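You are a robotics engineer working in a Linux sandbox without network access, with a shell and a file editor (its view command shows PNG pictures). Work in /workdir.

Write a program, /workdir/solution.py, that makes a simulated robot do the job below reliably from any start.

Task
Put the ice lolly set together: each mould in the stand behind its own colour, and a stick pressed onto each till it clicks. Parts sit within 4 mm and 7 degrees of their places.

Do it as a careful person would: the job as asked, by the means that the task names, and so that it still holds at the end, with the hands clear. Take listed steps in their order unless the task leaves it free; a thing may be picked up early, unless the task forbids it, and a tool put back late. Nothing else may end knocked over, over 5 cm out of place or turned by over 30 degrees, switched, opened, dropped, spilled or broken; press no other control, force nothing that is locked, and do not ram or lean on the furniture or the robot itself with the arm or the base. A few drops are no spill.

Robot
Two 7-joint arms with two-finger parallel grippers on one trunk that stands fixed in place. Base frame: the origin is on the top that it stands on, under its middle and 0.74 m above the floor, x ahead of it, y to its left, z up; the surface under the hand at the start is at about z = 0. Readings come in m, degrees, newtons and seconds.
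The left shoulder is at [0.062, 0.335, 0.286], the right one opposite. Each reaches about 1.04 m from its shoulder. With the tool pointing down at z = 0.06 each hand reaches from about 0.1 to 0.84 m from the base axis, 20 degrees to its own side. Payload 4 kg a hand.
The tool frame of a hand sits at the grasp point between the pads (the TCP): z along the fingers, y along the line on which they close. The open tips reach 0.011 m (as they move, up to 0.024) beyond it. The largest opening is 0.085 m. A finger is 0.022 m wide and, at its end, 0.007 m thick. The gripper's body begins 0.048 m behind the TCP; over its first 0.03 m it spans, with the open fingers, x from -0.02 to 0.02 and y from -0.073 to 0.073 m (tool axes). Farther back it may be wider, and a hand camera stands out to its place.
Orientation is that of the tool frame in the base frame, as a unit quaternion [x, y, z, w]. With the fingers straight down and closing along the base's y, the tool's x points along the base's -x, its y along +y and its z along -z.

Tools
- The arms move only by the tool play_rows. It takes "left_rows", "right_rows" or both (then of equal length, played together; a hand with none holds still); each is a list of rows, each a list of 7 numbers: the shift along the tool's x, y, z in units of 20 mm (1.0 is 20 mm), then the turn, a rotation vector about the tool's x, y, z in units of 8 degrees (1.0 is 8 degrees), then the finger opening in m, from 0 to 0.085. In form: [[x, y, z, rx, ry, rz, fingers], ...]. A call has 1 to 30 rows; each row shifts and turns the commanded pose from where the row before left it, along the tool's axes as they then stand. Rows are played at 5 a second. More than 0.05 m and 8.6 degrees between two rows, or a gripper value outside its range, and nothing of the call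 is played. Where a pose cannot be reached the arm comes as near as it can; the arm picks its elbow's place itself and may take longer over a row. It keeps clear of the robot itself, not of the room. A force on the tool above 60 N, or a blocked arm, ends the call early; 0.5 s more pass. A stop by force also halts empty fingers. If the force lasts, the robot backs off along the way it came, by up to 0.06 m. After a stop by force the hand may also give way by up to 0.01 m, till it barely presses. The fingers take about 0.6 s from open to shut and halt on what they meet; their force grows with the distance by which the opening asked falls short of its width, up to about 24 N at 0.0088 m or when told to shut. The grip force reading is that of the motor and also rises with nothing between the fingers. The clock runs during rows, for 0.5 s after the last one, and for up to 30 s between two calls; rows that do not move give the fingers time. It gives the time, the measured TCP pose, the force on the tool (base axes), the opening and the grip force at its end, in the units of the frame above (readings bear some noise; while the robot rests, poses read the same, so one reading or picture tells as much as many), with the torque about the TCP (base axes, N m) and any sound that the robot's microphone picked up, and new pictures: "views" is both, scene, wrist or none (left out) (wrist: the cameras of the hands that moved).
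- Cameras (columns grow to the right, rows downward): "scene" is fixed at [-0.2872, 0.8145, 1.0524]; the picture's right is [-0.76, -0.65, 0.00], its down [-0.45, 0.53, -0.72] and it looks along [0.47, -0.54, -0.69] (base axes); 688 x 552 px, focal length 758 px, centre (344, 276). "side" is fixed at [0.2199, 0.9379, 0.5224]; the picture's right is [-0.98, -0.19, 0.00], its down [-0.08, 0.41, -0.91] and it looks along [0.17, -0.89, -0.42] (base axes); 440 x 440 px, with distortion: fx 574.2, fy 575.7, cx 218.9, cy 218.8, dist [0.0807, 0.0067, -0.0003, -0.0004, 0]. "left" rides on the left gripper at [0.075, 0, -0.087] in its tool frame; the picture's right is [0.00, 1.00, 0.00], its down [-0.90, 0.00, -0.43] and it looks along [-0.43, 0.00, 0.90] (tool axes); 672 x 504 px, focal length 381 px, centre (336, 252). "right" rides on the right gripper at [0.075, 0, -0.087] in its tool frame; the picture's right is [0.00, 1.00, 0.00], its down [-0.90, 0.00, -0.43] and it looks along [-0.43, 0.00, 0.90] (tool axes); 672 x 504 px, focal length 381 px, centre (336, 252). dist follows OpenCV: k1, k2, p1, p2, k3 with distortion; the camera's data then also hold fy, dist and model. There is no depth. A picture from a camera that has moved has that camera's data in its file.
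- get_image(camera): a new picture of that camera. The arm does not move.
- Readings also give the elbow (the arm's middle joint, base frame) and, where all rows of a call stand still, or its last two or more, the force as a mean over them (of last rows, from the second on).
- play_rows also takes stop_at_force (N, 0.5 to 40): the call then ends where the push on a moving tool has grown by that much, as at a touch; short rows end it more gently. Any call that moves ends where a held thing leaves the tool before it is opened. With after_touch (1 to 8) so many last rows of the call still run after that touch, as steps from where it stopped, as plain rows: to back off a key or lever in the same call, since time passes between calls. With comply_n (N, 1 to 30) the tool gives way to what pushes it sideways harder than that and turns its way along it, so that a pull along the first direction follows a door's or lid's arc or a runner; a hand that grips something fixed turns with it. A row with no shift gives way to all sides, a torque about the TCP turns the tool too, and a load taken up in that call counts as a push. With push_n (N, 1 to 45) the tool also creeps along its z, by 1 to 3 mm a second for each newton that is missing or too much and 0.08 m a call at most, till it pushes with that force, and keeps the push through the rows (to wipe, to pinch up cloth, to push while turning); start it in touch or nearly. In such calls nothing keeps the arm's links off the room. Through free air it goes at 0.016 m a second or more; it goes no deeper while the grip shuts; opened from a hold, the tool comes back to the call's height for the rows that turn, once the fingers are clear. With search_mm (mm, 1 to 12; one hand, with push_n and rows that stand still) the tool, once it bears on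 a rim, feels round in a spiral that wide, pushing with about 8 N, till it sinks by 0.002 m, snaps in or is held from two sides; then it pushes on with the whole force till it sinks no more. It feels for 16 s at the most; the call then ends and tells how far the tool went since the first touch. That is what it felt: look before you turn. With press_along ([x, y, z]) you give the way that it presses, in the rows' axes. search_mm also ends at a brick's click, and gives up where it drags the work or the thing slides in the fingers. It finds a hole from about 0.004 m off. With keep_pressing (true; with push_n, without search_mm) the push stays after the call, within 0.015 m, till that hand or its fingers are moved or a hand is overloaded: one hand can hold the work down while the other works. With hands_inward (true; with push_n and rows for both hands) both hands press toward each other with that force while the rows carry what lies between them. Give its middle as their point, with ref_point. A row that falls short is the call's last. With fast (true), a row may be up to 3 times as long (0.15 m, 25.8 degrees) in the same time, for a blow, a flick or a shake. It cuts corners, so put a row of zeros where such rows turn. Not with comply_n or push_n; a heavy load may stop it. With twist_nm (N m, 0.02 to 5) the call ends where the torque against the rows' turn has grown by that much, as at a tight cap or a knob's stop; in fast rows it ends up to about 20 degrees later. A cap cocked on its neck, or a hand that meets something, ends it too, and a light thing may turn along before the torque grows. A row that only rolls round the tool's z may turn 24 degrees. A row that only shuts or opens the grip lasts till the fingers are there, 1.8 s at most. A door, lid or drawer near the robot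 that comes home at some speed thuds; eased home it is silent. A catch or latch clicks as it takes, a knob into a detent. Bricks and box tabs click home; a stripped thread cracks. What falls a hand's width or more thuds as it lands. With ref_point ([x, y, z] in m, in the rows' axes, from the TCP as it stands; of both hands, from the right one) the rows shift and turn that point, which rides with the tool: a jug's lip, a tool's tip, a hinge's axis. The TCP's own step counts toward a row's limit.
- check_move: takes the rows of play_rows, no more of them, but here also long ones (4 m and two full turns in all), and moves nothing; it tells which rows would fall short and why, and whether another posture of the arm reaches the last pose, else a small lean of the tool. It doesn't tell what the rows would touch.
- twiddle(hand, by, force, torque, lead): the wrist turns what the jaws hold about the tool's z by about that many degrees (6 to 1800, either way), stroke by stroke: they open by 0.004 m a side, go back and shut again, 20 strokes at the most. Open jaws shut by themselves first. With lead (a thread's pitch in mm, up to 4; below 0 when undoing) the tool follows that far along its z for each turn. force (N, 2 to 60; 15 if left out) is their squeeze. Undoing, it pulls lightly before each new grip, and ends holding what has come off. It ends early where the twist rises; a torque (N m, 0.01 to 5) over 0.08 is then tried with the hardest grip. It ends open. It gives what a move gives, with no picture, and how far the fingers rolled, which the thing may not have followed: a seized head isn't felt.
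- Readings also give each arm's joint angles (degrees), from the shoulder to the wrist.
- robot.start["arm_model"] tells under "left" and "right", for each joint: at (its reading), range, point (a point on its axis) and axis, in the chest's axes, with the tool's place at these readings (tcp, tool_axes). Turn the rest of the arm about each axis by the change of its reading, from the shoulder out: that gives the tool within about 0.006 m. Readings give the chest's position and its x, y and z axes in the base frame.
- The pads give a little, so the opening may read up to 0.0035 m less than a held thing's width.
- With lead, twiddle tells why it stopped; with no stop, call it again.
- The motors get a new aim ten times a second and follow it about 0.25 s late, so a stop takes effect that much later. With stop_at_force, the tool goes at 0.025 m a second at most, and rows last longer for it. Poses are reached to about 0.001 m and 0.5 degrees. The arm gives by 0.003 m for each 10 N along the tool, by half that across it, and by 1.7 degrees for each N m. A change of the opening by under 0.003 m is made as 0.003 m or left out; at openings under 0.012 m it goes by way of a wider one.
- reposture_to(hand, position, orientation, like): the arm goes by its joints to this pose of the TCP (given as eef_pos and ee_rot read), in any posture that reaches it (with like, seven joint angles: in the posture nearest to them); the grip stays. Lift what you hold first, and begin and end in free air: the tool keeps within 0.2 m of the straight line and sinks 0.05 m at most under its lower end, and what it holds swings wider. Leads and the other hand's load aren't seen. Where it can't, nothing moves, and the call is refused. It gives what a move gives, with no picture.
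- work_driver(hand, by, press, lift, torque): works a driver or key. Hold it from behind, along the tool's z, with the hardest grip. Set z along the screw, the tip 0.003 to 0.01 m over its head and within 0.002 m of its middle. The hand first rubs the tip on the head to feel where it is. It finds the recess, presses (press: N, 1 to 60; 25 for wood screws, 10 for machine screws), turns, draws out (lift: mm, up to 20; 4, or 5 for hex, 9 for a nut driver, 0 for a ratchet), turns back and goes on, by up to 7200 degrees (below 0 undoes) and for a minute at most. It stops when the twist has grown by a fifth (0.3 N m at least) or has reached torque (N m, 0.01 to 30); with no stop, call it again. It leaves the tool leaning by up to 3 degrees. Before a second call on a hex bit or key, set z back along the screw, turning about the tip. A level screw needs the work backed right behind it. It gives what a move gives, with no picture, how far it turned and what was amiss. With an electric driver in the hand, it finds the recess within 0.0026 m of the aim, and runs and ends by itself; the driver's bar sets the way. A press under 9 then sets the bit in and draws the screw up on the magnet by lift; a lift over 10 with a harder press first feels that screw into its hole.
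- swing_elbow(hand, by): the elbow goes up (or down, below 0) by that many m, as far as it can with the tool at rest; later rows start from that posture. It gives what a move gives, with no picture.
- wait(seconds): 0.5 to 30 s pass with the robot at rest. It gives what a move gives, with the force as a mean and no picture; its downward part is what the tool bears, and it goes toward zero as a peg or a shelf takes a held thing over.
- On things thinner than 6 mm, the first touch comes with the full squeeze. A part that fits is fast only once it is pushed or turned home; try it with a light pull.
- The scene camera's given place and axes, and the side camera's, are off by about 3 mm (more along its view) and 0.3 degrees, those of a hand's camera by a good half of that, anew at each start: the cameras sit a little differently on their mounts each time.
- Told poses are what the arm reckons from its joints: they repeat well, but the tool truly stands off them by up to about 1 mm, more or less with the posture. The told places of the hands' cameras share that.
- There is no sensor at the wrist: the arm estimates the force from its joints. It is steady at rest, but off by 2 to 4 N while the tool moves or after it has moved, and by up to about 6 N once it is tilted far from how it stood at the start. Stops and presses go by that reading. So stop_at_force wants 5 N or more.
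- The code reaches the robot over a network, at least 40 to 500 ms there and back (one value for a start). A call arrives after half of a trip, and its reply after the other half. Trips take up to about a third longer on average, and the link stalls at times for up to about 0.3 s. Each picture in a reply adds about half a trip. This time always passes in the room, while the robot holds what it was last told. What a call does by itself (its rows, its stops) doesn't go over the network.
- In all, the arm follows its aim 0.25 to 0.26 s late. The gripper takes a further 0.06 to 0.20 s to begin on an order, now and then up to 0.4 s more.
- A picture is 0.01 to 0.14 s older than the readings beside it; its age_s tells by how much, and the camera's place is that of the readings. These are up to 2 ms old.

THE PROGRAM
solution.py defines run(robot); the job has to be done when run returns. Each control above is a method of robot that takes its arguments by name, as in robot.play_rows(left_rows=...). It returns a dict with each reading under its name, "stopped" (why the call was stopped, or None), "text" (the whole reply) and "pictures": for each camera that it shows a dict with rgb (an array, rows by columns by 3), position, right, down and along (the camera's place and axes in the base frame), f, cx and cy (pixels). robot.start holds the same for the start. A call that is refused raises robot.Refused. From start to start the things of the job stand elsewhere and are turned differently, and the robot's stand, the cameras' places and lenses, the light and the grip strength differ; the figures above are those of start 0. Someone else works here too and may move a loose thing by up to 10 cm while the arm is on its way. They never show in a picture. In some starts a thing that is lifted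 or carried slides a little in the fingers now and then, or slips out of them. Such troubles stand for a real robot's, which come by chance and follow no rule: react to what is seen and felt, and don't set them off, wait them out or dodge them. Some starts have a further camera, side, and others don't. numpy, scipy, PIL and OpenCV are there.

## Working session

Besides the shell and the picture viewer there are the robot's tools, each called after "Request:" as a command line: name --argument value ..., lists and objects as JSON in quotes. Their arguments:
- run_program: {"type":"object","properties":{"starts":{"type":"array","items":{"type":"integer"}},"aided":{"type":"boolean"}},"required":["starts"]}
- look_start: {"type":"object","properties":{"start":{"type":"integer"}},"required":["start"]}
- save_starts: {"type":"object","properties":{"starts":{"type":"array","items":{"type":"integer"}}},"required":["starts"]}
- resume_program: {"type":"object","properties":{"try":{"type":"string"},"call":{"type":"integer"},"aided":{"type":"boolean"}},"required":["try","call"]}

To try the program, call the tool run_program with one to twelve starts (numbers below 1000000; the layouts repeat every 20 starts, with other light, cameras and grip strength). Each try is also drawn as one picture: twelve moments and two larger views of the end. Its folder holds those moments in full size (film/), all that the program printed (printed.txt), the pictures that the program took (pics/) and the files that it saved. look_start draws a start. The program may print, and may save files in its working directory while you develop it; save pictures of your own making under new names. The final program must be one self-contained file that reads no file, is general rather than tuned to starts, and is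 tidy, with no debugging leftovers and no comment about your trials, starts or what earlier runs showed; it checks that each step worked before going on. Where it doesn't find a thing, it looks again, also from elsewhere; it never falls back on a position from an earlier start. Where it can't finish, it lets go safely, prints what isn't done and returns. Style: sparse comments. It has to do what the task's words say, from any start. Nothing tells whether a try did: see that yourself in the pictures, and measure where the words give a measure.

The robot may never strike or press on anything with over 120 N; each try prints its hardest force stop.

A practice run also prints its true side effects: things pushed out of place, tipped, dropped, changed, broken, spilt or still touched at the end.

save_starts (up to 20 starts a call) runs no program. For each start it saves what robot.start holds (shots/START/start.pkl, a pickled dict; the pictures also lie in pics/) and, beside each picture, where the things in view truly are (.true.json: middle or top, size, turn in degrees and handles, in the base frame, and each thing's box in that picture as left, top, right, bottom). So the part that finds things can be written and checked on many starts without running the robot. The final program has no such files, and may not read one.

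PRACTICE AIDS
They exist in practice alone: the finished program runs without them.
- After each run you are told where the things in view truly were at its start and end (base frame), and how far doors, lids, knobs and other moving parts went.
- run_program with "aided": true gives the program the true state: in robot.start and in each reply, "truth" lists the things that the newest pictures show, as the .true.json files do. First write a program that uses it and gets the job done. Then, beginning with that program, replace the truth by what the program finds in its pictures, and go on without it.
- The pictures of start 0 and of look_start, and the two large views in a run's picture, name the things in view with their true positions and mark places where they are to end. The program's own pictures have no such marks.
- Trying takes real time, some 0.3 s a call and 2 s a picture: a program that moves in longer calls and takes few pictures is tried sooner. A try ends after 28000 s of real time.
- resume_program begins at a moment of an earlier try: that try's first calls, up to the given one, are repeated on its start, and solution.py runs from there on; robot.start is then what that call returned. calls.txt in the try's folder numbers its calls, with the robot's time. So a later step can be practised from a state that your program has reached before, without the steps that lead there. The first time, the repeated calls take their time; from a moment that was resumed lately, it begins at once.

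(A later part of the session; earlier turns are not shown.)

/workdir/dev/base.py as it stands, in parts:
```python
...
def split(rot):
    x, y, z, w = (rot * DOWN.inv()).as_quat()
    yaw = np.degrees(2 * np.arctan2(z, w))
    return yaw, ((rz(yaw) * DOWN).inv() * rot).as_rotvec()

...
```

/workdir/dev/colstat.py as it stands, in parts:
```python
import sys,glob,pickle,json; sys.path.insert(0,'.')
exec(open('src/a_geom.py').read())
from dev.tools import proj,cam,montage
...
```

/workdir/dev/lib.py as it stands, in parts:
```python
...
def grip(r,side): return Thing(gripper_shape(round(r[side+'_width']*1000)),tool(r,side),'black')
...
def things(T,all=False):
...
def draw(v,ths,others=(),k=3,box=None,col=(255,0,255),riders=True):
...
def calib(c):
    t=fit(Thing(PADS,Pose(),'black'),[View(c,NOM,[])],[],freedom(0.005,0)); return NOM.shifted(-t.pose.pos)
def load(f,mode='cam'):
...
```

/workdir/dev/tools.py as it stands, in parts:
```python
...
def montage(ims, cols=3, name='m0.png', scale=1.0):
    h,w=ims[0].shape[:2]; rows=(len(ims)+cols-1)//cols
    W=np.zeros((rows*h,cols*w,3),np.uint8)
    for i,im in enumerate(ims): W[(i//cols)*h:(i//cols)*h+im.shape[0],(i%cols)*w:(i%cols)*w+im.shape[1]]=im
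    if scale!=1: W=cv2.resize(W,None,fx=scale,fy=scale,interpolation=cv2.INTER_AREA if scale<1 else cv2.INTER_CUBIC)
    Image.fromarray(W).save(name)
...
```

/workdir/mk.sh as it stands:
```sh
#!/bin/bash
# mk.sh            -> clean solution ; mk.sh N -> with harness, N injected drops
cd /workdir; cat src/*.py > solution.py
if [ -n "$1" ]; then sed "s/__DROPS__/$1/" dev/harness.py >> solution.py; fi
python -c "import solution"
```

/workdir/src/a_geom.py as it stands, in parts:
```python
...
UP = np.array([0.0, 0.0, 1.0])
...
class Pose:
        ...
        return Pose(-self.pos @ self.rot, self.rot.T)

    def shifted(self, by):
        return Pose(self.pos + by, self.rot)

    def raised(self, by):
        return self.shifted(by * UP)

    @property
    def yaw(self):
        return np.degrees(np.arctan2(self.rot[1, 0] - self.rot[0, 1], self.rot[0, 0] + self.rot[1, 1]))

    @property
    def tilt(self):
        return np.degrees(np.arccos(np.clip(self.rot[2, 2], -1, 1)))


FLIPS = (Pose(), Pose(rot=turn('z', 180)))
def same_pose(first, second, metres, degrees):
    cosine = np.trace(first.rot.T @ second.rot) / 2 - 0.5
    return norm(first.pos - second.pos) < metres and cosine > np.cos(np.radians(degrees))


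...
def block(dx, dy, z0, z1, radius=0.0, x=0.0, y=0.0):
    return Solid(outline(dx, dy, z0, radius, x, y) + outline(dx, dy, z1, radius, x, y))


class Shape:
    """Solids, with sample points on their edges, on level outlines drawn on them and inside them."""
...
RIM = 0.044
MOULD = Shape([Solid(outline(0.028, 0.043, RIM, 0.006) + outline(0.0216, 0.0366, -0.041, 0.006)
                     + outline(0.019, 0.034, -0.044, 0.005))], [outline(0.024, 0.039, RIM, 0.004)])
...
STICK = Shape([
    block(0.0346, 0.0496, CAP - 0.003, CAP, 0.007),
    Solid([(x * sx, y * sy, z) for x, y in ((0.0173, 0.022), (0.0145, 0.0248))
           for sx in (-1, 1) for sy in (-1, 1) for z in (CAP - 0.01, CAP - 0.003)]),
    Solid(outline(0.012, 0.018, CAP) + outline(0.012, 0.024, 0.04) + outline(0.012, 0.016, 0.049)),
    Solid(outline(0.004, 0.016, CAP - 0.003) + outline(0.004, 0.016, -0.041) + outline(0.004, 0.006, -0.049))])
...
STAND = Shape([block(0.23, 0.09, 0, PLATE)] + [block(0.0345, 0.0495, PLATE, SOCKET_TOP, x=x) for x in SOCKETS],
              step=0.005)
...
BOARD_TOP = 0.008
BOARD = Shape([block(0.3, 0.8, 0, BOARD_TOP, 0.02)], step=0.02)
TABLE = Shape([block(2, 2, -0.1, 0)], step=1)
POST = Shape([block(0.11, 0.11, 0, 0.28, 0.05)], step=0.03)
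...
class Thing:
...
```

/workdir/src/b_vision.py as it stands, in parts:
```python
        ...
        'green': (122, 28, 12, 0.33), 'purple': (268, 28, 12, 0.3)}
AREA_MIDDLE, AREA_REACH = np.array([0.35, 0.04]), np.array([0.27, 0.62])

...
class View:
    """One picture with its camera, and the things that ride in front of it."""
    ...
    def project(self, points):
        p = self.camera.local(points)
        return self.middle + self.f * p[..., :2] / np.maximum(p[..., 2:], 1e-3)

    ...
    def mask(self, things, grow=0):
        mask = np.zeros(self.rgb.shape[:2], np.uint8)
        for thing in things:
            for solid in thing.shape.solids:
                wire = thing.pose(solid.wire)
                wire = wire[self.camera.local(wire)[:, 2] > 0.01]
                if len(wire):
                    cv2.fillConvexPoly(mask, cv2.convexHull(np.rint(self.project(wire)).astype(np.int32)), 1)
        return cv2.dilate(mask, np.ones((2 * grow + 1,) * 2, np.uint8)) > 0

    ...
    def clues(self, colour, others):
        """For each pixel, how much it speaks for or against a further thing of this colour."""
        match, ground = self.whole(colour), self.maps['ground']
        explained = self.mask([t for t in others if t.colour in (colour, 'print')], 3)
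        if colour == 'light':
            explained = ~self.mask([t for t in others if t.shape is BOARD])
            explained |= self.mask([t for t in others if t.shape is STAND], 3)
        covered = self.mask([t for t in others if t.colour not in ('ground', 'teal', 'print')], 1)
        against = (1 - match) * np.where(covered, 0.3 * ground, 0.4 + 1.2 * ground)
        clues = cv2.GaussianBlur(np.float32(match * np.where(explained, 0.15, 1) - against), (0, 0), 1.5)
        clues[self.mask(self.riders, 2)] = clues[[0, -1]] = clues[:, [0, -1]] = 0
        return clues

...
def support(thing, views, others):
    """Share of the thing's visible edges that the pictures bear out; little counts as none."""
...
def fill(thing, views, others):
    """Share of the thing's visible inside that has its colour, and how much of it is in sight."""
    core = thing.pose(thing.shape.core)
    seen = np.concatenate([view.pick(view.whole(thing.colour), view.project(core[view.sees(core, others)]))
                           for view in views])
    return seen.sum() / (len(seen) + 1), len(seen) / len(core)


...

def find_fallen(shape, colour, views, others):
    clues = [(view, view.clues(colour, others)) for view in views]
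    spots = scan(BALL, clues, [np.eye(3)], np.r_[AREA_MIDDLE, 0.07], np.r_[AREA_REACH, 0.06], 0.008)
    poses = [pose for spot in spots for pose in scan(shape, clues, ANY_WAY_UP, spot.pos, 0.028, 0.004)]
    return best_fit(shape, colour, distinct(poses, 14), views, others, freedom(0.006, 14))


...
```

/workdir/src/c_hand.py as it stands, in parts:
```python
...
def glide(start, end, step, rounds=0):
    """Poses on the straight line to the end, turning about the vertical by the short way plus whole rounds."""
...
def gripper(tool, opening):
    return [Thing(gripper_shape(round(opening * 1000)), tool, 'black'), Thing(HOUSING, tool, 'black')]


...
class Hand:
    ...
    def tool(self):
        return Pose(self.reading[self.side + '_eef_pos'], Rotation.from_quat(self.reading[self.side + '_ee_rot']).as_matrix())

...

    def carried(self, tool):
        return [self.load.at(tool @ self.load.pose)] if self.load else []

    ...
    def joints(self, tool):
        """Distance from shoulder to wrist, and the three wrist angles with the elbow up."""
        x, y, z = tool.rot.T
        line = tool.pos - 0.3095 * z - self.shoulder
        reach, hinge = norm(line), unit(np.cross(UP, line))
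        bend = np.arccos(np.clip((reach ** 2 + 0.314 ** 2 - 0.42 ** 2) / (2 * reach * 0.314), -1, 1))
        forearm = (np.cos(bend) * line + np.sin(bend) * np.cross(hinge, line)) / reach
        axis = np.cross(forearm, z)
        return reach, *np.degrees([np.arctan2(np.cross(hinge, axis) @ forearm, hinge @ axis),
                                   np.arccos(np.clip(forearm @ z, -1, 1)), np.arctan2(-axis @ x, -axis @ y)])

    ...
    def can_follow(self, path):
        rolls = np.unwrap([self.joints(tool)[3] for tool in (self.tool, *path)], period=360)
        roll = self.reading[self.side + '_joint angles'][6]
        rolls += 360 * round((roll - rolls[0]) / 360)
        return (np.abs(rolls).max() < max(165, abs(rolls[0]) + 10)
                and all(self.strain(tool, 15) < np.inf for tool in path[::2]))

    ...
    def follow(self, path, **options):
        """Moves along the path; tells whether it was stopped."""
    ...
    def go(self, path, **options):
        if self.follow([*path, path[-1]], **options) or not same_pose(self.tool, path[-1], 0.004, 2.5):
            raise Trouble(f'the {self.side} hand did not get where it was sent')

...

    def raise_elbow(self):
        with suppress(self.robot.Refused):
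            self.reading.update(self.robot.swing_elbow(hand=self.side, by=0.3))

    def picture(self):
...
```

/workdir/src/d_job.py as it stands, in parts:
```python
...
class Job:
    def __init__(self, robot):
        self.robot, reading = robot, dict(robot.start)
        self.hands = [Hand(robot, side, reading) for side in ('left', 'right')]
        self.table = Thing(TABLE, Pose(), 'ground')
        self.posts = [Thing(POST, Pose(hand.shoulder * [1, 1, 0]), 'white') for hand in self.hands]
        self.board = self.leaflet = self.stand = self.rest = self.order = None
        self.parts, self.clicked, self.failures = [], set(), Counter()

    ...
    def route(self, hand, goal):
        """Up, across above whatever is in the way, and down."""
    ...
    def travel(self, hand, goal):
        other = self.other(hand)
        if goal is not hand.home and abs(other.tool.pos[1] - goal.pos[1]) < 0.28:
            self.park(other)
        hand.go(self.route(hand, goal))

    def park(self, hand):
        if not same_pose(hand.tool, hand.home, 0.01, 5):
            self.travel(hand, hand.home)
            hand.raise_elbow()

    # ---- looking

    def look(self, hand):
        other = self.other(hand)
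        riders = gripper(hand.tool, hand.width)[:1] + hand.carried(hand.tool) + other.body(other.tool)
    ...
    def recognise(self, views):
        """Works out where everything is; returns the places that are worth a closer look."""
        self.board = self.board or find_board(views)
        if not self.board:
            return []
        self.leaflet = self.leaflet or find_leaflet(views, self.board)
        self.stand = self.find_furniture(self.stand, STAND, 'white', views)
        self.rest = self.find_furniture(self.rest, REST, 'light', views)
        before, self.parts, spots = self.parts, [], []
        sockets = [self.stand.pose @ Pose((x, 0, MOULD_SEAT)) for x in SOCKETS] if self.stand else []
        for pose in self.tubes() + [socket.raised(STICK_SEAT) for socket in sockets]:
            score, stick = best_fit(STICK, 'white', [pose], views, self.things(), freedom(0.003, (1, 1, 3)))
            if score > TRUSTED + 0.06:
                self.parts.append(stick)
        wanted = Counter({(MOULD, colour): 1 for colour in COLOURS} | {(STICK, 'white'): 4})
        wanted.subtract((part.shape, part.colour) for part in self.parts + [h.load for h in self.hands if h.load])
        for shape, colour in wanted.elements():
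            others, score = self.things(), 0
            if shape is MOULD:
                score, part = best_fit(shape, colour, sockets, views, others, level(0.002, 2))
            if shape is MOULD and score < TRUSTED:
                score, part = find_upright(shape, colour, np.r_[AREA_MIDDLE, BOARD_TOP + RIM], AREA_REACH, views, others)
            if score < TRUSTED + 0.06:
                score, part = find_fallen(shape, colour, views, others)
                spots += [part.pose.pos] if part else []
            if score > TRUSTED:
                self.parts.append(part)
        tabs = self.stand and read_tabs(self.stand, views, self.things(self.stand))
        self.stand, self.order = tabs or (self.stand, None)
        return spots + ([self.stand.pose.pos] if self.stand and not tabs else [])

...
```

```bash
cd /workdir; head -90 runs/007_start0/trace.txt | cut -c1-190
```

```text
  !! [3] go Trouble('the right hand did not get where it was sent')
  !! [4] go Trouble('the right hand did not get where it was sent')
  !! [5] go Trouble('the right hand did not get where it was sent')
  [5] recognise 7.0s views 1 spots 5 order rygp [0.6, 0.21, 0.0, 0.26, 0.2, 0.14, 0.0, 0.45, 0.0, 0.29, 0.33, 0.0, 0.39, 0.0, 0.35, 0.23, 0.23, 0.23, 0.23]
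      white (0.3299,0.1217,0.0080) yaw 53 tilt 0 err [-2.1 -0.3  0. ] tilt 0 dyaw -0.4
      red (0.3942,0.4095,0.0520) yaw 90 tilt 0 err [-0.8 -0.5  0. ] tilt 0 dyaw -0.4
      yellow (0.2474,0.3091,0.0332) yaw -164 tilt 135 err [-23.6  -0.9 -18.8] tilt 0 dyaw 34.9
      green (0.2610,0.3944,0.0520) yaw -13 tilt 0 err [1.  1.4 0. ] tilt 0 dyaw -1.2
      purple (0.3989,0.3095,0.0520) yaw 89 tilt 0 err [-1.1 -0.5  0. ] tilt 0 dyaw -0.7 parts 4
  [11] recognise 10.0s views 4 spots 4 order rygp [0.51, 0.33, 0.0, 0.0, 0.0, 0.0, 0.0, 0.21, 0.17, 0.07, 0.0, 0.58, 0.0, 0.45, 0.0, 0.54, 0.0, 0.53, 0.23, 0.23, 0.23, 0.23]
      white (0.3312,0.1217,0.0080) yaw 53 tilt 0 err [-0.8 -0.3  0. ] tilt 0 dyaw -0.3
      light (0.3247,0.5589,0.0080) yaw 90 tilt 0 err [-15.3 718.9   0. ] tilt 0 dyaw -0.1
      red (0.3944,0.4096,0.0520) yaw 91 tilt 0 err [-0.6 -0.4  0. ] tilt 0 dyaw 0.6
      yellow (0.2707,0.3096,0.0520) yaw -18 tilt 0 err [-0.3 -0.4  0. ] tilt 0 dyaw 0.6
      green (0.2598,0.3924,0.0520) yaw 167 tilt 0 err [-0.2 -0.6  0. ] tilt 0 dyaw -0.8
      purple (0.3993,0.3095,0.0520) yaw 89 tilt 0 err [-0.7 -0.5  0. ] tilt 0 dyaw -1.3 parts 4
  [17] recognise 12.1s views 7 spots 4 order rygp [0.51, 0.2, 0.15, 0.0, 0.21, 0.17, 0.07, 0.0, 0.56, 0.0, 0.44, 0.0, 0.54, 0.0, 0.53, 0.13, 0.13, 0.13, 0.13] parts 4
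  !! [18] go Trouble('the right hand did not get where it was sent')
  !! [19] go Trouble('the right hand did not get where it was sent')
  !! [20] go Trouble('the right hand did not get where it was sent')
  [20] recognise 12.3s views 7 spots 4 order rygp [0.51, 0.15, 0.0, 0.21, 0.17, 0.07, 0.0, 0.56, 0.0, 0.44, 0.0, 0.54, 0.0, 0.53, 0.13, 0.13, 0.13, 0.13] parts 4
  !! [23] go Trouble('the right hand did not get where it was sent')
  !! [27] go Trouble('the right hand did not get where it was sent')
  !! [28] go Trouble('the right hand did not get where it was sent')
  !! [29] go Trouble('the right hand did not get where it was sent')
  !! [32] go Trouble('the right hand did not get where it was sent')
  [32] recognise 14.9s views 10 spots 4 order rygp [0.49, 0.2, 0.0, 0.13, 0.16, 0.11, 0.0, 0.54, 0.0, 0.43, 0.0, 0.51, 0.0, 0.5, 0.18, 0.18, 0.18, 0.18] parts 4
  [38] plan_pick 0.3s yellow True
141s [38] pick yellow left w 0.028 cost 0.0 top True lean 20 open 0.050
  [40] refresh 0.0s yellow [0.48] err [-0.8 -0.9  0. ] tilt 0 dyaw 0.0
  [43] pick 0.1s w 0.0272 [118 -32 129 141  14  30 -71]
152s [43] place yellow left
  !! [44] go Trouble('the right hand did not get where it was sent')
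  !! [47] go Trouble('the right hand did not get where it was sent')
  !! [50] go Trouble('the right hand did not get where it was sent')
  !! [51] go Trouble('the right hand did not get where it was sent')
  [51] recognise 5.7s views 1 spots 5 order rygp [0.58, 0.25, 0.0, 0.0, 0.0, 0.0, 0.0, 0.25, 0.2, 0.13, 0.0, 0.46, 0.0, 0.42, 0.0, 0.25, 0.34, 0.24, 0.22, 0.22, 0.22]
      purple (0.3620,0.3139,0.0304) yaw 92 tilt 111 err [-38.    3.9 -21.6] tilt 0 dyaw 2.4
      white (0.0639,0.6651,0.1011) yaw -155 tilt 38 err [-206.1  825.1   38.1] tilt 0 dyaw 25.3 parts 4
  [57] recognise 9.1s views 4 spots 4 order rygp [0.52, 0.25, 0.24, 0.0, 0.0, 0.0, 0.0, 0.0, 0.23, 0.22, 0.18, 0.0, 0.53, 0.0, 0.5, 0.0, 0.46, 0.24, 0.33, 0.26, 0.22]
      white (0.0639,0.6651,0.1011) yaw -155 tilt 38 err [-206.1  825.1   38.1] tilt 0 dyaw 25.3
      white (0.1319,0.6843,0.0500) yaw -119 tilt 117 err [-138.1  844.3  -13. ] tilt 0 dyaw 60.9
      white (0.1980,0.7050,0.0188) yaw 95 tilt 134 err [-72.  865.  -44.2] tilt 0 dyaw -85.2 parts 6
  [63] recognise 11.0s views 7 spots 4 order rygp [0.52, 0.17, 0.16, 0.0, 0.23, 0.22, 0.18, 0.0, 0.52, 0.0, 0.5, 0.0, 0.46, 0.2, 0.2, 0.2, 0.2] parts 3
  !! [66] go Trouble('the right hand did not get where it was sent')
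  !! [70] go Trouble('the right hand did not get where it was sent')
  !! [73] go Trouble('the right hand did not get where it was sent')
  !! [74] go Trouble('the right hand did not get where it was sent')
  !! [77] go Trouble('the right hand did not get where it was sent')
  [77] recognise 15.0s views 10 spots 4 order rygp [0.5, 0.16, 0.0, 0.17, 0.19, 0.15, 0.0, 0.53, 0.0, 0.49, 0.0, 0.46, 0.2, 0.2, 0.2, 0.2] parts 3
  [83] recognise 17.0s views 13 spots 4 order rygp [0.5, 0.12, 0.0, 0.17, 0.19, 0.15, 0.0, 0.53, 0.0, 0.49, 0.0, 0.46, 0.16, 0.16, 0.16, 0.16] parts 3
280s [83] place yellow left
  [86] measure_load 0.1s [ 9.3 -0.  33.9] [0.55] err [ 0.1 -0.4  0.8] tilt 0 dyaw -0.2
  [86] refresh 0.0s white [0.46] err [-0.6  0.2  0. ] tilt 0 dyaw -0.3
  [89] seat_mould 0.0s False dz [ 3.9  1.9 11.2]
  !! [90] go Trouble('the left hand did not get where it was sent')
  !! [93] go Trouble('the right hand did not get where it was sent')
  !! [96] go Trouble('the right hand did not get where it was sent')
  !! [97] go Trouble('the right hand did not get where it was sent')
  [97] recognise 4.6s views 1 spots 4 order rygp [0.58, 0.25, 0.0, 0.0, 0.0, 0.0, 0.0, 0.26, 0.2, 0.15, 0.0, 0.47, 0.0, 0.42, 0.0, 0.42, 0.28, 0.22, 0.22, 0.22]
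      white (0.0449,0.6660,0.1218) yaw -90 tilt 123 err [-225.1  826.    58.8] tilt 0 dyaw -89.8 parts 4
  [103] recognise 8.1s views 4 spots 4 order rygp [0.58, 0.19, 0.14, 0.0, 0.26, 0.19, 0.15, 0.0, 0.49, 0.0, 0.42, 0.0, 0.42, 0.19, 0.19, 0.19, 0.19] parts 3
  !! [106] go Trouble('the right hand did not get where it was sent')
  !! [110] go Trouble('the right hand did not get where it was sent')
  !! [113] go Trouble('the right hand did not get where it was sent')
  !! [114] go Trouble('the right hand did not get where it was sent')
  !! [117] go Trouble('the right hand did not get where it was sent')
  [117] recognise 11.0s views 7 spots 4 order rygp [0.53, 0.17, 0.0, 0.13, 0.21, 0.22, 0.0, 0.52, 0.0, 0.49, 0.0, 0.48, 0.18, 0.18, 0.18, 0.18] parts 3
  [123] recognise 15.8s views 10 spots 4 order rygp [0.53, 0.11, 0.0, 0.13, 0.21, 0.22, 0.0, 0.49, 0.0, 0.49, 0.0, 0.48, 0.15, 0.15, 0.15, 0.15] parts 3
417s [123] place yellow left
  [126] measure_load 0.1s [ 9.3 -0.  33.9] [0.54] err [ 0.  -0.5  0.3] tilt 0 dyaw -0.7
  [126] refresh 0.0s white [0.41] err [ 0.1 -0.2  0. ] tilt 0 dyaw 0.3
   [128] play_rows stopped in row 16 (left hand): the force on the tool changed by as muc {}
  [128] seat_mould 0.0s True dz [-0.5 -0.3  0.1]
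  [131] place 0.4s [0.7] err [-0.2 -0.  -0. ] tilt 0 dyaw 0.3 [ 82  49  73 102 -37  84  39]
  [131] plan_pick 0.0s purple True
449s [131] pick purple left w 0.028 cost 0.0 top True lean 10 open 0.050
  [133] refresh 0.0s purple [0.61] err [-0.8 -0.2  0. ] tilt 0 dyaw -0.0
  [136] pick 0.1s w 0.0272 [ 48  51  74 116 -50  68  50]
459s [136] place purple left
  [138] measure_load 0.1s [ 5.2  0.2 35.6] [0.55] err [-0.9 -0.5  0.2] tilt 1 dyaw -0.0
  [138] refresh 0.0s white [0.54] err [-1.  -0.1  0. ] tilt 0 dyaw 0.1
  [141] measure_load 0.1s [ 5.6  0.2 35.3] [0.55] err [0.2 0.  0.7] tilt 0 dyaw 0.2
  [141] refresh 0.0s white [0.49] err [-0.5 -0.5  0. ] tilt 0 dyaw 0.1
   [143] play_rows stopped in row 16 (left hand): the force on the tool changed by as muc {}
  [143] seat_mould 0.0s True dz [0.2 0.4 0.4]
  [146] place 0.5s [0.74] err [ 0.5 -0.2 -0. ] tilt 0 dyaw 0.1 [ 72  42  75 110 -37  71  54]
  [146] plan_pick 0.0s green True
472s [146] pick green left w 0.028 cost 0.0 top True lean 20 open 0.050
  [148] refresh 0.0s green [0.58] err [-0.1 -0.6  0. ] tilt 0 dyaw -0.6
```

```bash
cd /workdir && cat > dev/calls.py <<'E'
import pickle,sys,numpy as np
st,L=pickle.load(open(sys.argv[1]+'/log.pkl','rb'))
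a,b=int(sys.argv[2]),int(sys.argv[3])
for i,(n,kw,r) in enumerate(L[a-1:b],a):
    if not isinstance(r,dict): print(i,n,r[:200]); continue
    if 'clock' not in r: print(i,n,kw); continue
    s='left' if 'left_rows' in kw or kw.get('hand')=='left' else 'right'
    print(i,n,s,len(kw.get(s+'_rows',[])),{k:v for k,v in kw.items() if k not in('left_rows','right_rows','views','press_along')},r['clock'],r[s+'_eef_pos'],np.round(r[s+'_joint angles']).astype(int),r[s+'_elbow'],r[s+'_force'],r[s+'_width'],(r['stopped'] or '')[:50])
    if len(sys.argv)>4: print('    ',[l[:400] for l in r['text'].split('\n') if not l.startswith(('left_','right_','chest','clock'))])
E
python dev/calls.py runs/007_start0 1 5 t; python dev/calls.py runs/007_start0 6 23;python dev/calls.py runs/007_start0 87 90 t
```

```text
1 play_rows left 29 {} 6.4 [0.3798, 0.2901, 0.3401] [18  2 12 99  0 80 -6] [0.073, 0.331, 0.7057] [0.2, 0.6, -0.5] 0.0853 
     ["left joints allow a turn about the tool's z of: [180.0, -170.0]"]
2 get_image {'camera': 'left'}
3 play_rows right 27 {} 10.9 [0.3765, -0.1489, 0.3393] [ -12   60 -123   91   55  118  175] [0.411, -0.423, 0.4991] [1.6, 0.5, 0.9] 0.0853 
     ['right hand out of reach, approached as far as the arm can: row 14 (row 14: joint 6, 7 at its end (1 is at the shoulder); short by 0.007 m and 6.0 degrees)', "right joints allow a turn about the tool's z of: [360.0, 0.0]"]
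4 play_rows right 16 {} 11.7 [0.3747, -0.1482, 0.3429] [ -12   60 -123   91   55  118  175] [0.4101, -0.4229, 0.501] [-0.6, -0.2, -0.4] 0.0853 
     ['right hand out of reach, approached as far as the arm can: row 1 (row 1: joint 6, 7 at its end (1 is at the shoulder); short by 0.007 m and 0.0 degrees)', "right joints allow a turn about the tool's z of: [360.0, 0.0]"]
5 play_rows right 16 {} 12.9 [0.3738, -0.1471, 0.3419] [ -12   60 -123   91   55  118  175] [0.41, -0.422, 0.501] [1.1, -0.8, 0.6] 0.0853 
     ['right hand out of reach, approached as far as the arm can: row 3 (row 3: joint 6, 7 at its end (1 is at the shoulder); short by 0.009 m and 8.0 degrees)', "right joints allow a turn about the tool's z of: [360.0, 0.0]"]
6 play_rows left 26 {} 25.6 [0.221, 0.2722, 0.2101] [ 39 -13  15 137   4  56  99] [-0.01, 0.3939, 0.6961] [0.8, 0.1, -1.2] 0.0853 
7 get_image {'camera': 'left'}
8 play_rows left 20 {} 30.4 [0.2923, 0.3044, 0.2096] [ 18  -3  12 129   1  54   0] [0.0431, 0.341, 0.706] [1.2, 0.6, -0.8] 0.0853 
9 get_image {'camera': 'left'}
10 play_rows left 20 {} 35.2 [0.229, 0.3496, 0.2106] [   1  -12    6  137    2   56 -110] [-0.03, 0.3368, 0.6971] [1.9, 0.7, 0.0] 0.0853 
11 get_image {'camera': 'left'}
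12 play_rows left 24 {} 50.8 [0.1657, 0.6412, 0.2087] [ 46 -35  91 117  38  68  70] [-0.0961, 0.51, 0.6329] [0.7, 1.0, -1.5] 0.0853 
13 get_image {'camera': 'left'}
14 play_rows left 20 {} 55.6 [0.1412, 0.7148, 0.209] [ 62 -24 130 106  21  60 -18] [-0.003, 0.482, 0.673] [1.4, 0.3, -0.3] 0.0853 
15 get_image {'camera': 'left'}
16 play_rows left 20 {} 60.4 [0.0889, 0.6576, 0.2106] [  64  -10  148  116    7   55 -117] [0.0429, 0.404, 0.7] [1.2, 0.3, -0.7] 0.0853 
17 get_image {'camera': 'left'}
18 play_rows right 16 {} 74.0 [0.3715, -0.1466, 0.349] [ -12   59 -124   91   55  118  175] [0.4071, -0.4221, 0.5059] [2.0, 0.0, -2.2] 0.0853 
19 play_rows right 16 {} 75.1 [0.3705, -0.1473, 0.3494] [ -12   59 -124   91   54  118  175] [0.407, -0.4231, 0.506] [0.5, 0.0, -1.1] 0.0853 
20 play_rows right 16 {} 76.3 [0.3699, -0.1482, 0.3496] [ -13   59 -124   91   54  118  175] [0.4059, -0.423, 0.507] [0.8, 0.8, -0.3] 0.0853 
21 play_rows left 23 {} 93.8 [0.301, 0.451, 0.3609] [ 89  13 133 103  -9  86 -44] [0.0771, 0.234, 0.6949] [0.9, 1.7, -1.5] 0.0853 
22 get_image {'camera': 'left'}
23 play_rows right 13 {} 94.8 [0.3694, -0.1484, 0.3531] [ -13   59 -124   90   54  118  175] [0.405, -0.4232, 0.5089] [1.9, -0.6, -1.9] 0.0853 
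87 play_rows left 2 {} 307.5 [0.3175, 0.1008, 0.146] [176 -68  89 103  51  96 -61] [0.4469, 0.348, 0.45] [1.9, -0.2, -0.2] 0.0272 
     ['left hand out of reach, approached as far as the arm can: row 1 (row 1: joint 1 at its end (1 is at the shoulder); short by 0.004 m and 1.0 degrees)', "left joints allow a turn about the tool's z of: [230.0, -120.0]"]
88 play_rows left 16 {'stop_at_force': 6} 309.4 [0.3201, 0.0999, 0.1226] [175 -67  93 104  51  91 -59] [0.4448, 0.35, 0.454] [0.6, -0.9, -0.5] 0.0272 
     ['left hand out of reach, approached as far as the arm can: row 7 (row 7: joint 1 at its end (1 is at the shoulder); short by 0.004 m and 1.0 degrees)', "left joints allow a turn about the tool's z of: [240.0, -120.0]"]
89 play_rows left 5 {'push_n': 10, 'search_mm': 4} 322.0 [0.3212, 0.1006, 0.1032] [176 -69  95 105  53  89 -60] [0.449, 0.3481, 0.4449] [-0.4, -1.0, -1.0] 0.0272 
     ['left hand out of reach, approached as far as the arm can: row 5 (row 5: joint 1 at its end (1 is at the shoulder); short by 0.0 m and 0.0 degrees)', "left joints allow a turn about the tool's z of: [30.0, 0.0]"]
90 play_rows left 4 {} 322.8 [0.3197, 0.1007, 0.1111] [175 -70  92 105  54  92 -61] [0.4541, 0.35, 0.4341] [0.7, -1.4, -1.4] 0.0272 
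     ['left hand out of reach, approached as far as the arm can: row 1 (row 1: joint 1 at its end (1 is at the shoulder); short by 0.006 m and 0.0 degrees)', "left joints allow a turn about the tool's z of: [240.0, -120.0]"]
```

```bash
cd /workdir && rm -rf runs/007_start0/pics runs/007_start0/log.pkl runs/002_start4 && python - <<'E'
def sub(f,*pairs):
    s=open(f).read()
    for a,b in pairs:
        assert s.count(a)==1,(a,s.count(a))
        s=s.replace(a,b)
    open(f,'w').write(s)
open('dev/ed.py','w').write('''def sub(f,*pairs):
    s=open(f).read()
    for a,b in pairs:
        assert s.count(a)==1,(a,s.count(a))
        s=s.replace(a,b)
    open(f,'w').write(s)
def between(f,a,b,new):
    s=open(f).read(); i=s.index(a); j=s.index(b,i) if b else len(s)
    open(f,'w').write(s[:i]+new+s[j:])
''')
sub('src/c_hand.py',
("np.arctan2(-axis @ x, -axis @ y)])","np.arctan2(-self.outward * axis @ x, -axis @ y)])"),
("""        roll = self.reading[self.side + '_joint angles'][6]
        rolls += 360 * round((roll - rolls[0]) / 360)""","""        rolls += 360 * round((self.angles[6] - rolls[0]) / 360)"""),
("""    def carried(self""","""    @property
    def angles(self):
        return self.reading[self.side + '_joint angles']

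    @property
    def wound(self):
        return abs(self.angles[2]) > 40

    def carried(self"""),
("""    def raise_elbow(self):
        with suppress(self.robot.Refused):
            self.reading.update(self.robot.swing_elbow(hand=self.side, by=0.3))
""","""    def unwind(self):
        \"\"\"Goes home by its joints, into the plain posture with the elbow up.\"\"\"
        self.reading.update(self.robot.reposture_to(
            hand=self.side, position=self.home.pos.tolist(), like=[-25, 0, 0, 100, 0, 80, 25],
            orientation=Rotation.from_matrix(self.home.rot).as_quat().tolist()))
"""))
sub('src/d_job.py',
("""        if not same_pose(hand.tool, hand.home, 0.01, 5):
            self.travel(hand, hand.home)
            hand.raise_elbow()
""","""        if not same_pose(hand.tool, hand.home, 0.01, 5):
            try:
                self.travel(hand, hand.home)
            except Trouble:
                hand.follow(glide(hand.tool, hand.tool.raised(0.38 - hand.tool.pos[2]), 0.025))
        if hand.tool.pos[2] > 0.3 and (hand.wound or not same_pose(hand.tool, hand.home, 0.01, 5)):
            hand.unwind()
"""),
("""        hand.go(self.route(hand, goal))
""","""        if goal is not hand.home and hand.wound and not hand.load:
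            self.park(hand)
        hand.go(self.route(hand, goal))
"""),
("""        self.table = Thing(TABLE, Pose(), 'ground')
""",""),
("self.board = self.leaflet = self.stand","self.table = self.board = self.leaflet = self.stand"),
("""        self.leaflet = self.leaflet or""","""        self.table = Thing(TABLE, self.board.pose, 'ground')
        self.leaflet = self.leaflet or"""),
("np.r_[AREA_MIDDLE, BOARD_TOP + RIM], AREA_REACH, views","middle + (BOARD_TOP + RIM) * UP, AREA, views"),
("find_fallen(shape, colour, views, others)","find_fallen(shape, colour, middle, views, others)"),
("before, self.parts, spots = self.parts, [], []","middle, self.parts, spots = self.board.pose.pos, [], []"),
("""                self.parts.append(part)
        tabs""","""                self.parts.append(part)
            elif shape is STICK:
                break
        tabs"""),
)
sub('src/b_vision.py',
("AREA_MIDDLE, AREA_REACH = np.array([0.35, 0.04]), np.array([0.27, 0.62])","AREA = (0.26, 0.55)"),
("def find_fallen(shape, colour, views","def find_fallen(shape, colour, middle, views"),
("np.r_[AREA_MIDDLE, 0.07], np.r_[AREA_REACH, 0.06]","middle + 0.07 * UP, (*AREA, 0.06)"),
("""        explained = self.mask([t for t in others if t.colour in (colour, 'print')], 3)
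        if colour == 'light':
            explained = ~self.mask([t for t in others if t.shape is BOARD])
            explained |= self.mask([t for t in others if t.shape is STAND], 3)
""","""        surface, kin = (BOARD, 'white') if colour == 'light' else (TABLE, colour)
        explained = self.mask([t for t in others if t.colour in (kin, 'print')], 3)
        explained |= ~self.mask([t for t in others if t.shape is surface])
"""),
("""                wire = thing.pose(solid.wire)
""","""                wire = thing.pose(solid.wire)
"""))
sub('src/a_geom.py',("TABLE = Shape([block(2, 2, -0.1, 0)], step=1)","TABLE = Shape([block(0.68, 1.18, -0.02, 0, x=0.04)], step=1)"))
E
./mk.sh 0
```

```text
(no output)
```

Request:
run_program --starts '[0]' --aided true

```text
start 0: the program ran to its end; ended at 423 s after 179 calls; force stops 0; side effects: none; picture: runs/008_start0/film.png
truly, at the start (base frame, m): lolly stand middle [0.332, 0.122, 0.031], turned 53.0 degrees; red lolly mould middle [0.395, 0.41, 0.052], turned -90.0 degrees; yellow lolly mould middle [0.271, 0.31, 0.052], turned -19.0 degrees; green lolly mould middle [0.26, 0.393, 0.052], turned 168.0 degrees; purple lolly mould middle [0.4, 0.31, 0.052], turned -90.0 degrees; lolly stick middle [0.27, -0.16, 0.063], turned 0.0 degrees; lolly stick middle [0.317, -0.16, 0.063], turned 0.0 degrees; lolly stick middle [0.363, -0.16, 0.063], turned 0.0 degrees; lolly stick middle [0.41, -0.16, 0.063], turned 0.0 degrees; lolly set leaflet middle [0.601, 0.285, 0.133], turned -91.0 degrees; stick rest middle [0.34, -0.16, 0.039], turned -90.0 degrees; teal prep board middle [0.34, 0.1, 0.004], turned -90.0 degrees
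truly, at the end (base frame, m): lolly stand middle [0.332, 0.123, 0.031], turned 53.0 degrees; red lolly mould middle [0.282, 0.059, 0.057], turned -127.0 degrees; yellow lolly mould middle [0.316, 0.102, 0.057], turned -127.0 degrees; green lolly mould middle [0.347, 0.144, 0.057], turned 53.0 degrees; purple lolly mould middle [0.381, 0.188, 0.057], turned -127.0 degrees; lolly stick middle [0.347, 0.144, 0.092], turned 53.0 degrees; lolly stick middle [0.282, 0.059, 0.092], turned 53.0 degrees; lolly stick middle [0.316, 0.102, 0.092], turned 53.0 degrees; lolly stick middle [0.381, 0.188, 0.092], turned 53.0 degrees; lolly set leaflet middle [0.601, 0.285, 0.133], turned -91.0 degrees; stick rest middle [0.339, -0.16, 0.039], turned -90.0 degrees
Not done: the yellow mould is not in the stand; no stick is pressed onto the yellow mould.
```

```bash
cd /workdir; head -120 runs/008_start0/trace.txt | grep -v 'stopped in row' | cut -c1-170
```

```text
  [9] recognise 6.0s views 4 spots 0 order rygp [0.48, 0.59, 0.4, 0.46, 0.47, 0.46, 0.01, 0.15, 0.1, 0.12, 0.0, 0.48, 0.0, 0.42, 0.0, 0.49, 0.0, 0.53]
      white (0.3302,0.1224,0.0080) yaw 53 tilt 0 err [-1.8  0.4  0. ] tilt 0 dyaw -0.4
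      light (0.3396,-0.1601,0.0080) yaw 90 tilt 0 err [-0.4 -0.1  0. ] tilt 0 dyaw -0.0
      white (0.4101,-0.1601,0.0625) yaw -180 tilt 1 err [ 0.1 -0.1 -0.5] tilt 0 dyaw 0.2
      white (0.3632,-0.1600,0.0624) yaw 180 tilt 1 err [ 0.2 -0.  -0.6] tilt 0 dyaw -0.2
      white (0.3163,-0.1599,0.0624) yaw 180 tilt 1 err [-0.7  0.1 -0.6] tilt 0 dyaw -0.1
      white (0.2692,-0.1600,0.0624) yaw -179 tilt 1 err [-0.8 -0.  -0.6] tilt 0 dyaw 0.7
      red (0.3940,0.4100,0.0520) yaw 90 tilt 0 err [-1.  0.  0.] tilt 0 dyaw -0.4
      yellow (0.2698,0.3107,0.0520) yaw 162 tilt 0 err [-1.2  0.7  0. ] tilt 0 dyaw 1.2
      green (0.2588,0.3931,0.0520) yaw 170 tilt 0 err [-1.2  0.1  0. ] tilt 0 dyaw 1.9
      purple (0.3987,0.3101,0.0520) yaw 90 tilt 0 err [-1.3  0.1  0. ] tilt 0 dyaw 0.0 parts 8
  [9] plan_pick 0.3s yellow True
23s [9] pick yellow left w 0.028 cost 0.0 top True lean 20 open 0.050
  [11] refresh 0.0s yellow [0.5] err [-0.7 -0.7  0. ] tilt 0 dyaw 0.1
  [14] pick 0.2s w 0.0272 [ -1  23  23 140 -38  40 -14]
41s [14] place yellow left
  [17] measure_load 0.1s [10.9  0.3 34.1] [0.61] err [-0.8 -0.5  0.4] tilt 0 dyaw -0.7
  [17] refresh 0.1s white [0.4] err [-0.7  0.2  0. ] tilt 0 dyaw -0.4
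  [19] seat_mould 0.0s True dz [-0.7 -0.4  0.4]
  [22] place 0.5s [0.73] err [-0.3 -0.4 -0. ] tilt 0 dyaw -0.4 [ 39  30  -2 100   0  69  -5]
  [22] plan_pick 0.0s purple True
58s [22] pick purple left w 0.028 cost 0.0 top True lean 10 open 0.050
  [24] refresh 0.0s purple [0.62] err [-0.7 -0.6  0. ] tilt 0 dyaw -0.1
  [27] pick 0.2s w 0.0272 [ 10  30  10 115  -7  46   4]
67s [27] place purple left
  [29] measure_load 0.1s [ 5.9 -0.3 35.4] [0.55] err [-0.8 -0.4  0.2] tilt 0 dyaw -0.3
  [29] refresh 0.0s white [0.52] err [-1.6  0.2  0. ] tilt 0 dyaw -0.5
  [32] measure_load 0.1s [ 6.3 -0.2 35.1] [0.57] err [-0.5 -0.6  0.6] tilt 0 dyaw 0.3
  [32] refresh 0.0s white [0.46] err [-1.6 -0.2  0. ] tilt 0 dyaw -0.5
  [34] seat_mould 0.0s True dz [ 0.2 -0.1  0.1]
  [37] place 0.6s [0.72] err [-0.9 -0.4 -0. ] tilt 0 dyaw -0.5 [ 26  24   0 108   2  57  10]
  [37] plan_pick 0.0s green True
80s [37] pick green left w 0.028 cost 0.0 top True lean 20 open 0.050
  [39] refresh 0.0s green [0.58] err [-0.4 -0.9  0. ] tilt 0 dyaw -0.7
  [42] pick 0.1s w 0.0272 [-17  24  27 137 -33  44  -5]
91s [42] place green left
  [44] measure_load 0.1s [ 9.7 -0.6 34.9] [0.61] err [-0.8 -0.1  0.4] tilt 1 dyaw -0.3
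  [44] refresh 0.0s white [0.45] err [-1.6  0.4  0. ] tilt 0 dyaw -0.5
  [47] measure_load 0.1s [10.1 -0.8 34.6] [0.57] err [-0.3  0.1 -0.4] tilt 0 dyaw -0.6
  [47] refresh 0.0s white [0.38] err [-1.6 -0.1  0. ] tilt 0 dyaw -0.5
  [49] seat_mould 0.0s True dz [-0.2  0.7  0.3]
  [52] place 0.6s [0.74] err [-1.1  0.5 -0. ] tilt 0 dyaw -0.5 [ 31  30  -3 100   2  69   3]
  [52] plan_pick 0.0s red True
107s [52] pick red left w 0.028 cost 0.0 top True lean 10 open 0.050
  [54] refresh 0.0s red [0.66] err [-0.4 -0.5  0. ] tilt 0 dyaw -0.0
  [57] pick 0.2s w 0.0272 [ -4  31  10 114  -4  46  16]
116s [57] place red left
  [59] measure_load 0.1s [ 6.6 -0.1 34.8] [0.63] err [-0.3  0.2 -0.4] tilt 0 dyaw -0.5
  [59] refresh 0.0s white [0.49] err [-1.6  1.1  0. ] tilt 0 dyaw -0.3
  [62] measure_load 0.1s [ 6.7 -0.1 34.7] [0.6] err [-0.7 -0.5  0.2] tilt 0 dyaw -0.2
  [62] refresh 0.0s white [0.45] err [-1.4  1.   0. ] tilt 0 dyaw -0.2
  [64] seat_mould 0.0s True dz [0.8 0.5 0.3]
  [67] place 0.6s [0.74] err [-0.7 -0.  -0. ] tilt 0 dyaw -0.2 [ 41  25 -10 108   2  58 -15]
  [67] plan_pick 0.2s white True
131s [67] pick white right w 0.012 cost 0.0 top True lean 9 open 0.034
  [70] refresh 0.0s white [0.45] err [-0.6 -0.2 -0.6] tilt 0 dyaw 0.1
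  [73] pick 0.2s w 0.012 [ 43  24   4 124   8  39  43]
148s [73] place white right
  [75] measure_load 0.1s [ 5.4  0.1 37. ] [0.52] err [ 0.4 -0.6  1.4] tilt 1 dyaw -0.2
  [75] refresh 0.0s red [0.68] err [ 0.3  0.1 -0. ] tilt 0 dyaw -0.1
  [78] measure_load 0.1s [ 5.2  0.2 36.6] [0.56] err [ 0.4 -0.5  1.7] tilt 4 dyaw 0.1
  [78] refresh 0.0s red [0.68] err [ 0.2  0.2 -0. ] tilt 0 dyaw -0.2
  [81] seat_stick 0.0s True dz [0.3 1.5 0.9] snap
  [84] place 0.6s [0.52] err [ 0.2 -0.8 -0. ] tilt 0 dyaw -0.2 [ 54  28 -14  94  14  62  69]
  [84] plan_pick 0.0s white True
166s [84] pick white right w 0.012 cost 0.0 top True lean 1 open 0.034
  [86] refresh 0.0s white [0.42] err [-0.1 -0.4 -0.6] tilt 0 dyaw -0.1
  [89] pick 0.1s w 0.012 [ 29  23   1 123  -2  33  63]
175s [89] place white right
  [91] measure_load 0.1s [ 0.7 -0.1 38.5] [0.49] err [-0.6  0.   0.4] tilt 1 dyaw 0.5
  [91] refresh 0.0s yellow [0.66] err [-0.6 -0.7 -0. ] tilt 0 dyaw -0.4
  [94] measure_load 0.1s [ 0.8 -0.1 38.4] [0.46] err [-0.2 -0.1  0.5] tilt 0 dyaw 0.4
  [94] refresh 0.0s yellow [0.52] err [-0.1 -0.8 -0. ] tilt 0 dyaw -0.4
  [97] seat_stick 0.0s True dz [0.3 1.2 0.7] snap
  [100] place 0.5s [0.54] err [-1.1 -0.8 -0. ] tilt 0 dyaw -0.4 [ 49  33 -15  85   8  63  77]
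  [100] plan_pick 0.0s white True
194s [100] pick white right w 0.012 cost 0.0 top True lean 9 open 0.034
  [102] refresh 0.0s white [0.48] err [-1.2 -0.6 -0.6] tilt 0 dyaw -0.2
  [105] pick 0.2s w 0.012 [ 46  21   1 129   9  37  37]
203s [105] place white right
  [107] measure_load 0.1s [ 4.5  0.1 37.2] [0.48] err [ 0.2 -0.2  1.3] tilt 2 dyaw 0.3
  [107] refresh 0.0s green [0.68] err [-0.1  0.1 -0. ] tilt 0 dyaw -0.4
  [110] measure_load 0.1s [ 4.5  0.1 36.9] [0.5] err [ 0.7 -0.1  1.3] tilt 4 dyaw -0.3
  [110] refresh 0.0s green [0.64] err [-0.2  0.  -0. ] tilt 0 dyaw -0.2
  [113] seat_stick 0.0s True dz [ 1.7 -1.4  1.9] snap
  [116] place 0.6s [0.54] err [ 0.8 -1.  -0. ] tilt 0 dyaw -0.2 [ 53  40 -15  72  15  71  73]
  [116] plan_pick 0.1s white True
227s [116] pick white right w 0.012 cost 0.0 top True lean 1 open 0.034
  [118] refresh 0.0s white [0.48] err [ 0.1 -0.3 -0.5] tilt 0 dyaw 0.2
  [121] pick 0.2s w 0.012 [ 23  27  -3 116   2  36  63]
236s [121] place white right
  [123] measure_load 0.1s [ 0.  -0.3 38.4] [0.49] err [-0.   0.2  0.7] tilt 1 dyaw -0.0
  [123] refresh 0.0s purple [0.72] err [ 0.4 -0.1 -0. ] tilt 0 dyaw -0.0
  [126] measure_load 0.1s [ 0.  -0.  37.7] [0.49] err [-0.3  0.2  0.9] tilt 1 dyaw 0.4
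  [126] refresh 0.0s purple [0.67] err [-0.6  0.1 -0. ] tilt 0 dyaw -0.2
  [129] seat_stick 0.0s True dz [0.3 2.3 1.1] snap
  [132] place 0.5s [0.54] err [-0.6 -0.9 -0. ] tilt 0 dyaw -0.2 [ 50  48 -17  56  10  78  79]
  [142] recognise 8.6s views 4 spots 3 order rygp [0.45, 0.59, 0.0, 0.0, 0.0, 0.0, 0.43, 0.45, 0.45, 0.44, 0.43, 0.07, 0.04, 0.0, 0.21, 0.25, 0.25, 0.23, 0.05, 0.13]
      green (0.3453,0.1486,0.0409) yaw 51 tilt 6 err [ -1.7   4.6 -16.1] tilt 0 dyaw -1.8 parts 6
  [149] recognise 11.7s views 7 spots 3 order rygp [0.41, 0.51, 0.0, 0.0, 0.0, 0.0, 0.44, 0.44, 0.45, 0.45, 0.45, 0.14, 0.12, 0.05, 0.27, 0.26, 0.25, 0.16]
      green (0.3448,0.1464,0.0454) yaw 52 tilt 5 err [ -2.2   2.4 -11.6] tilt 0 dyaw -1.5 parts 6
  [157] recognise 8.7s views 10 spots 1 order rygp [0.42, 0.51, 0.0, 0.0, 0.0, 0.0, 0.44, 0.43, 0.45, 0.45, 0.49, 0.17, 0.09, 0.02, 0.34, 0.3] parts 7
  [177] recognise 13.8s views 18 spots 1 order rygp [0.43, 0.53, 0.0, 0.0, 0.0, 0.0, 0.43, 0.43, 0.44, 0.44, 0.52, 0.22, 0.17, 0.07, 0.36, 0.35] parts 7
END ['the yellow mould is not in the stand', 'no stick is pressed onto the yellow mould'] 422.7 cpu 60
```

```bash
cd /workdir && cat >> dev/lib.py <<'E'

def readlog(d):
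    st,L=pickle.load(open(d+'/log.pkl','rb'))
    for n,kw,r in L:
        if isinstance(r,dict) and r.get('pictures'):
            for p in r['pictures'].values(): p['rgb']=cv2.imdecode(p['rgb'],1)
    return st,L
def logviews(d,a=0,b=10**6):
    """views by call number, riders = own fingers and the other gripper"""
    st,L=readlog(d); last=st; M={}; out={}
    for i,(n,kw,r) in enumerate(L,1):
        if not isinstance(r,dict): continue
        if 'clock' in r: last=r
        if n=='get_image':
            s=kw['camera']; c=r['pictures'][s]; o='right' if s=='left' else 'left'
            if s not in M: M[s]=calib(c)
            if a<=i<=b:
                v=View(c,tool(last,s)@M[s],[grip(last,s),*gripper(tool(last,o),last[o+'_width'])])
                v.tool,v.side,v.truth,v.r=tool(last,s),s,r.get('truth',[]),last; out[i]=v
    return out
class Replay:
    class Refused(Exception): pass
    def __init__(s,d,upto=10**6): s.start,s.L=readlog(d); s.i=0; s.upto=upto
    def __getattr__(s,name):
        def call(**kw):
            if s.i>=min(s.upto,len(s.L)): raise StopIteration
            n,k,r=s.L[s.i]; s.i+=1
            assert n==name,(s.i,n,name)
            if isinstance(r,str): raise s.Refused(r)
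            return r
        return call
E
python - <<'E'
exec(open('dev/lib.py').read())
V=logviews('runs/008_start0',133,150); ims=[]
for i,v in list(V.items())[:6]:
    T=things(v.truth); st=[t for t in T if t.shape is STAND]
    if not st: continue
    u=np.clip(v.project(st[0].pose.raised(.05).pos),130,v.size-130)
    ims.append(draw(v,[],k=2.4,box=(u[0]-130,u[1]-130,u[0]+130,u[1]+130))[:620,:620])
    print(i,[(t.colour,np.round(fill(t,[v],[o for o in T if o is not t]),2),round(support(t,[v],[o for o in T if o is not t]),2)) for t in T if t.shape is MOULD])
montage(ims,3,scale=0.8)
E
```

```text
135 [('red', array([0.67, 0.06]), np.float64(0.28)), ('yellow', array([0.26, 0.05]), np.float64(0.06)), ('green', array([0.67, 0.11]), np.float64(0.07)), ('purple', array([0.92, 0.09]), np.float64(0.03))]
137 [('red', array([0.97, 0.21]), np.float64(0.43)), ('yellow', array([0.42, 0.02]), 0.0), ('green', array([0., 0.]), 0.0), ('purple', array([0., 0.]), 0.0)]
139 [('red', array([0.83, 0.09]), np.float64(0.11)), ('yellow', array([0.36, 0.04]), np.float64(0.02)), ('green', array([0.59, 0.03]), np.float64(0.0)), ('purple', array([0.27, 0.04]), np.float64(0.02))]
142 [('red', array([0.95, 0.09]), np.float64(0.09)), ('yellow', array([0.41, 0.09]), np.float64(0.04)), ('green', array([0.73, 0.12]), np.float64(0.17)), ('purple', array([0.52, 0.18]), np.float64(0.27))]
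145 [('red', array([0.03, 0.  ]), np.float64(0.02)), ('yellow', array([0.07, 0.11]), np.float64(0.08)), ('green', array([0.65, 0.07]), np.float64(0.15)), ('purple', array([0.73, 0.06]), np.float64(0.13))]
147 [('red', array([0.92, 0.1 ]), np.float64(0.22)), ('yellow', array([0.66, 0.1 ]), np.float64(0.08)), ('green', array([0.74, 0.11]), np.float64(0.09)), ('purple', array([0.58, 0.19]), np.float64(0.07))]
```

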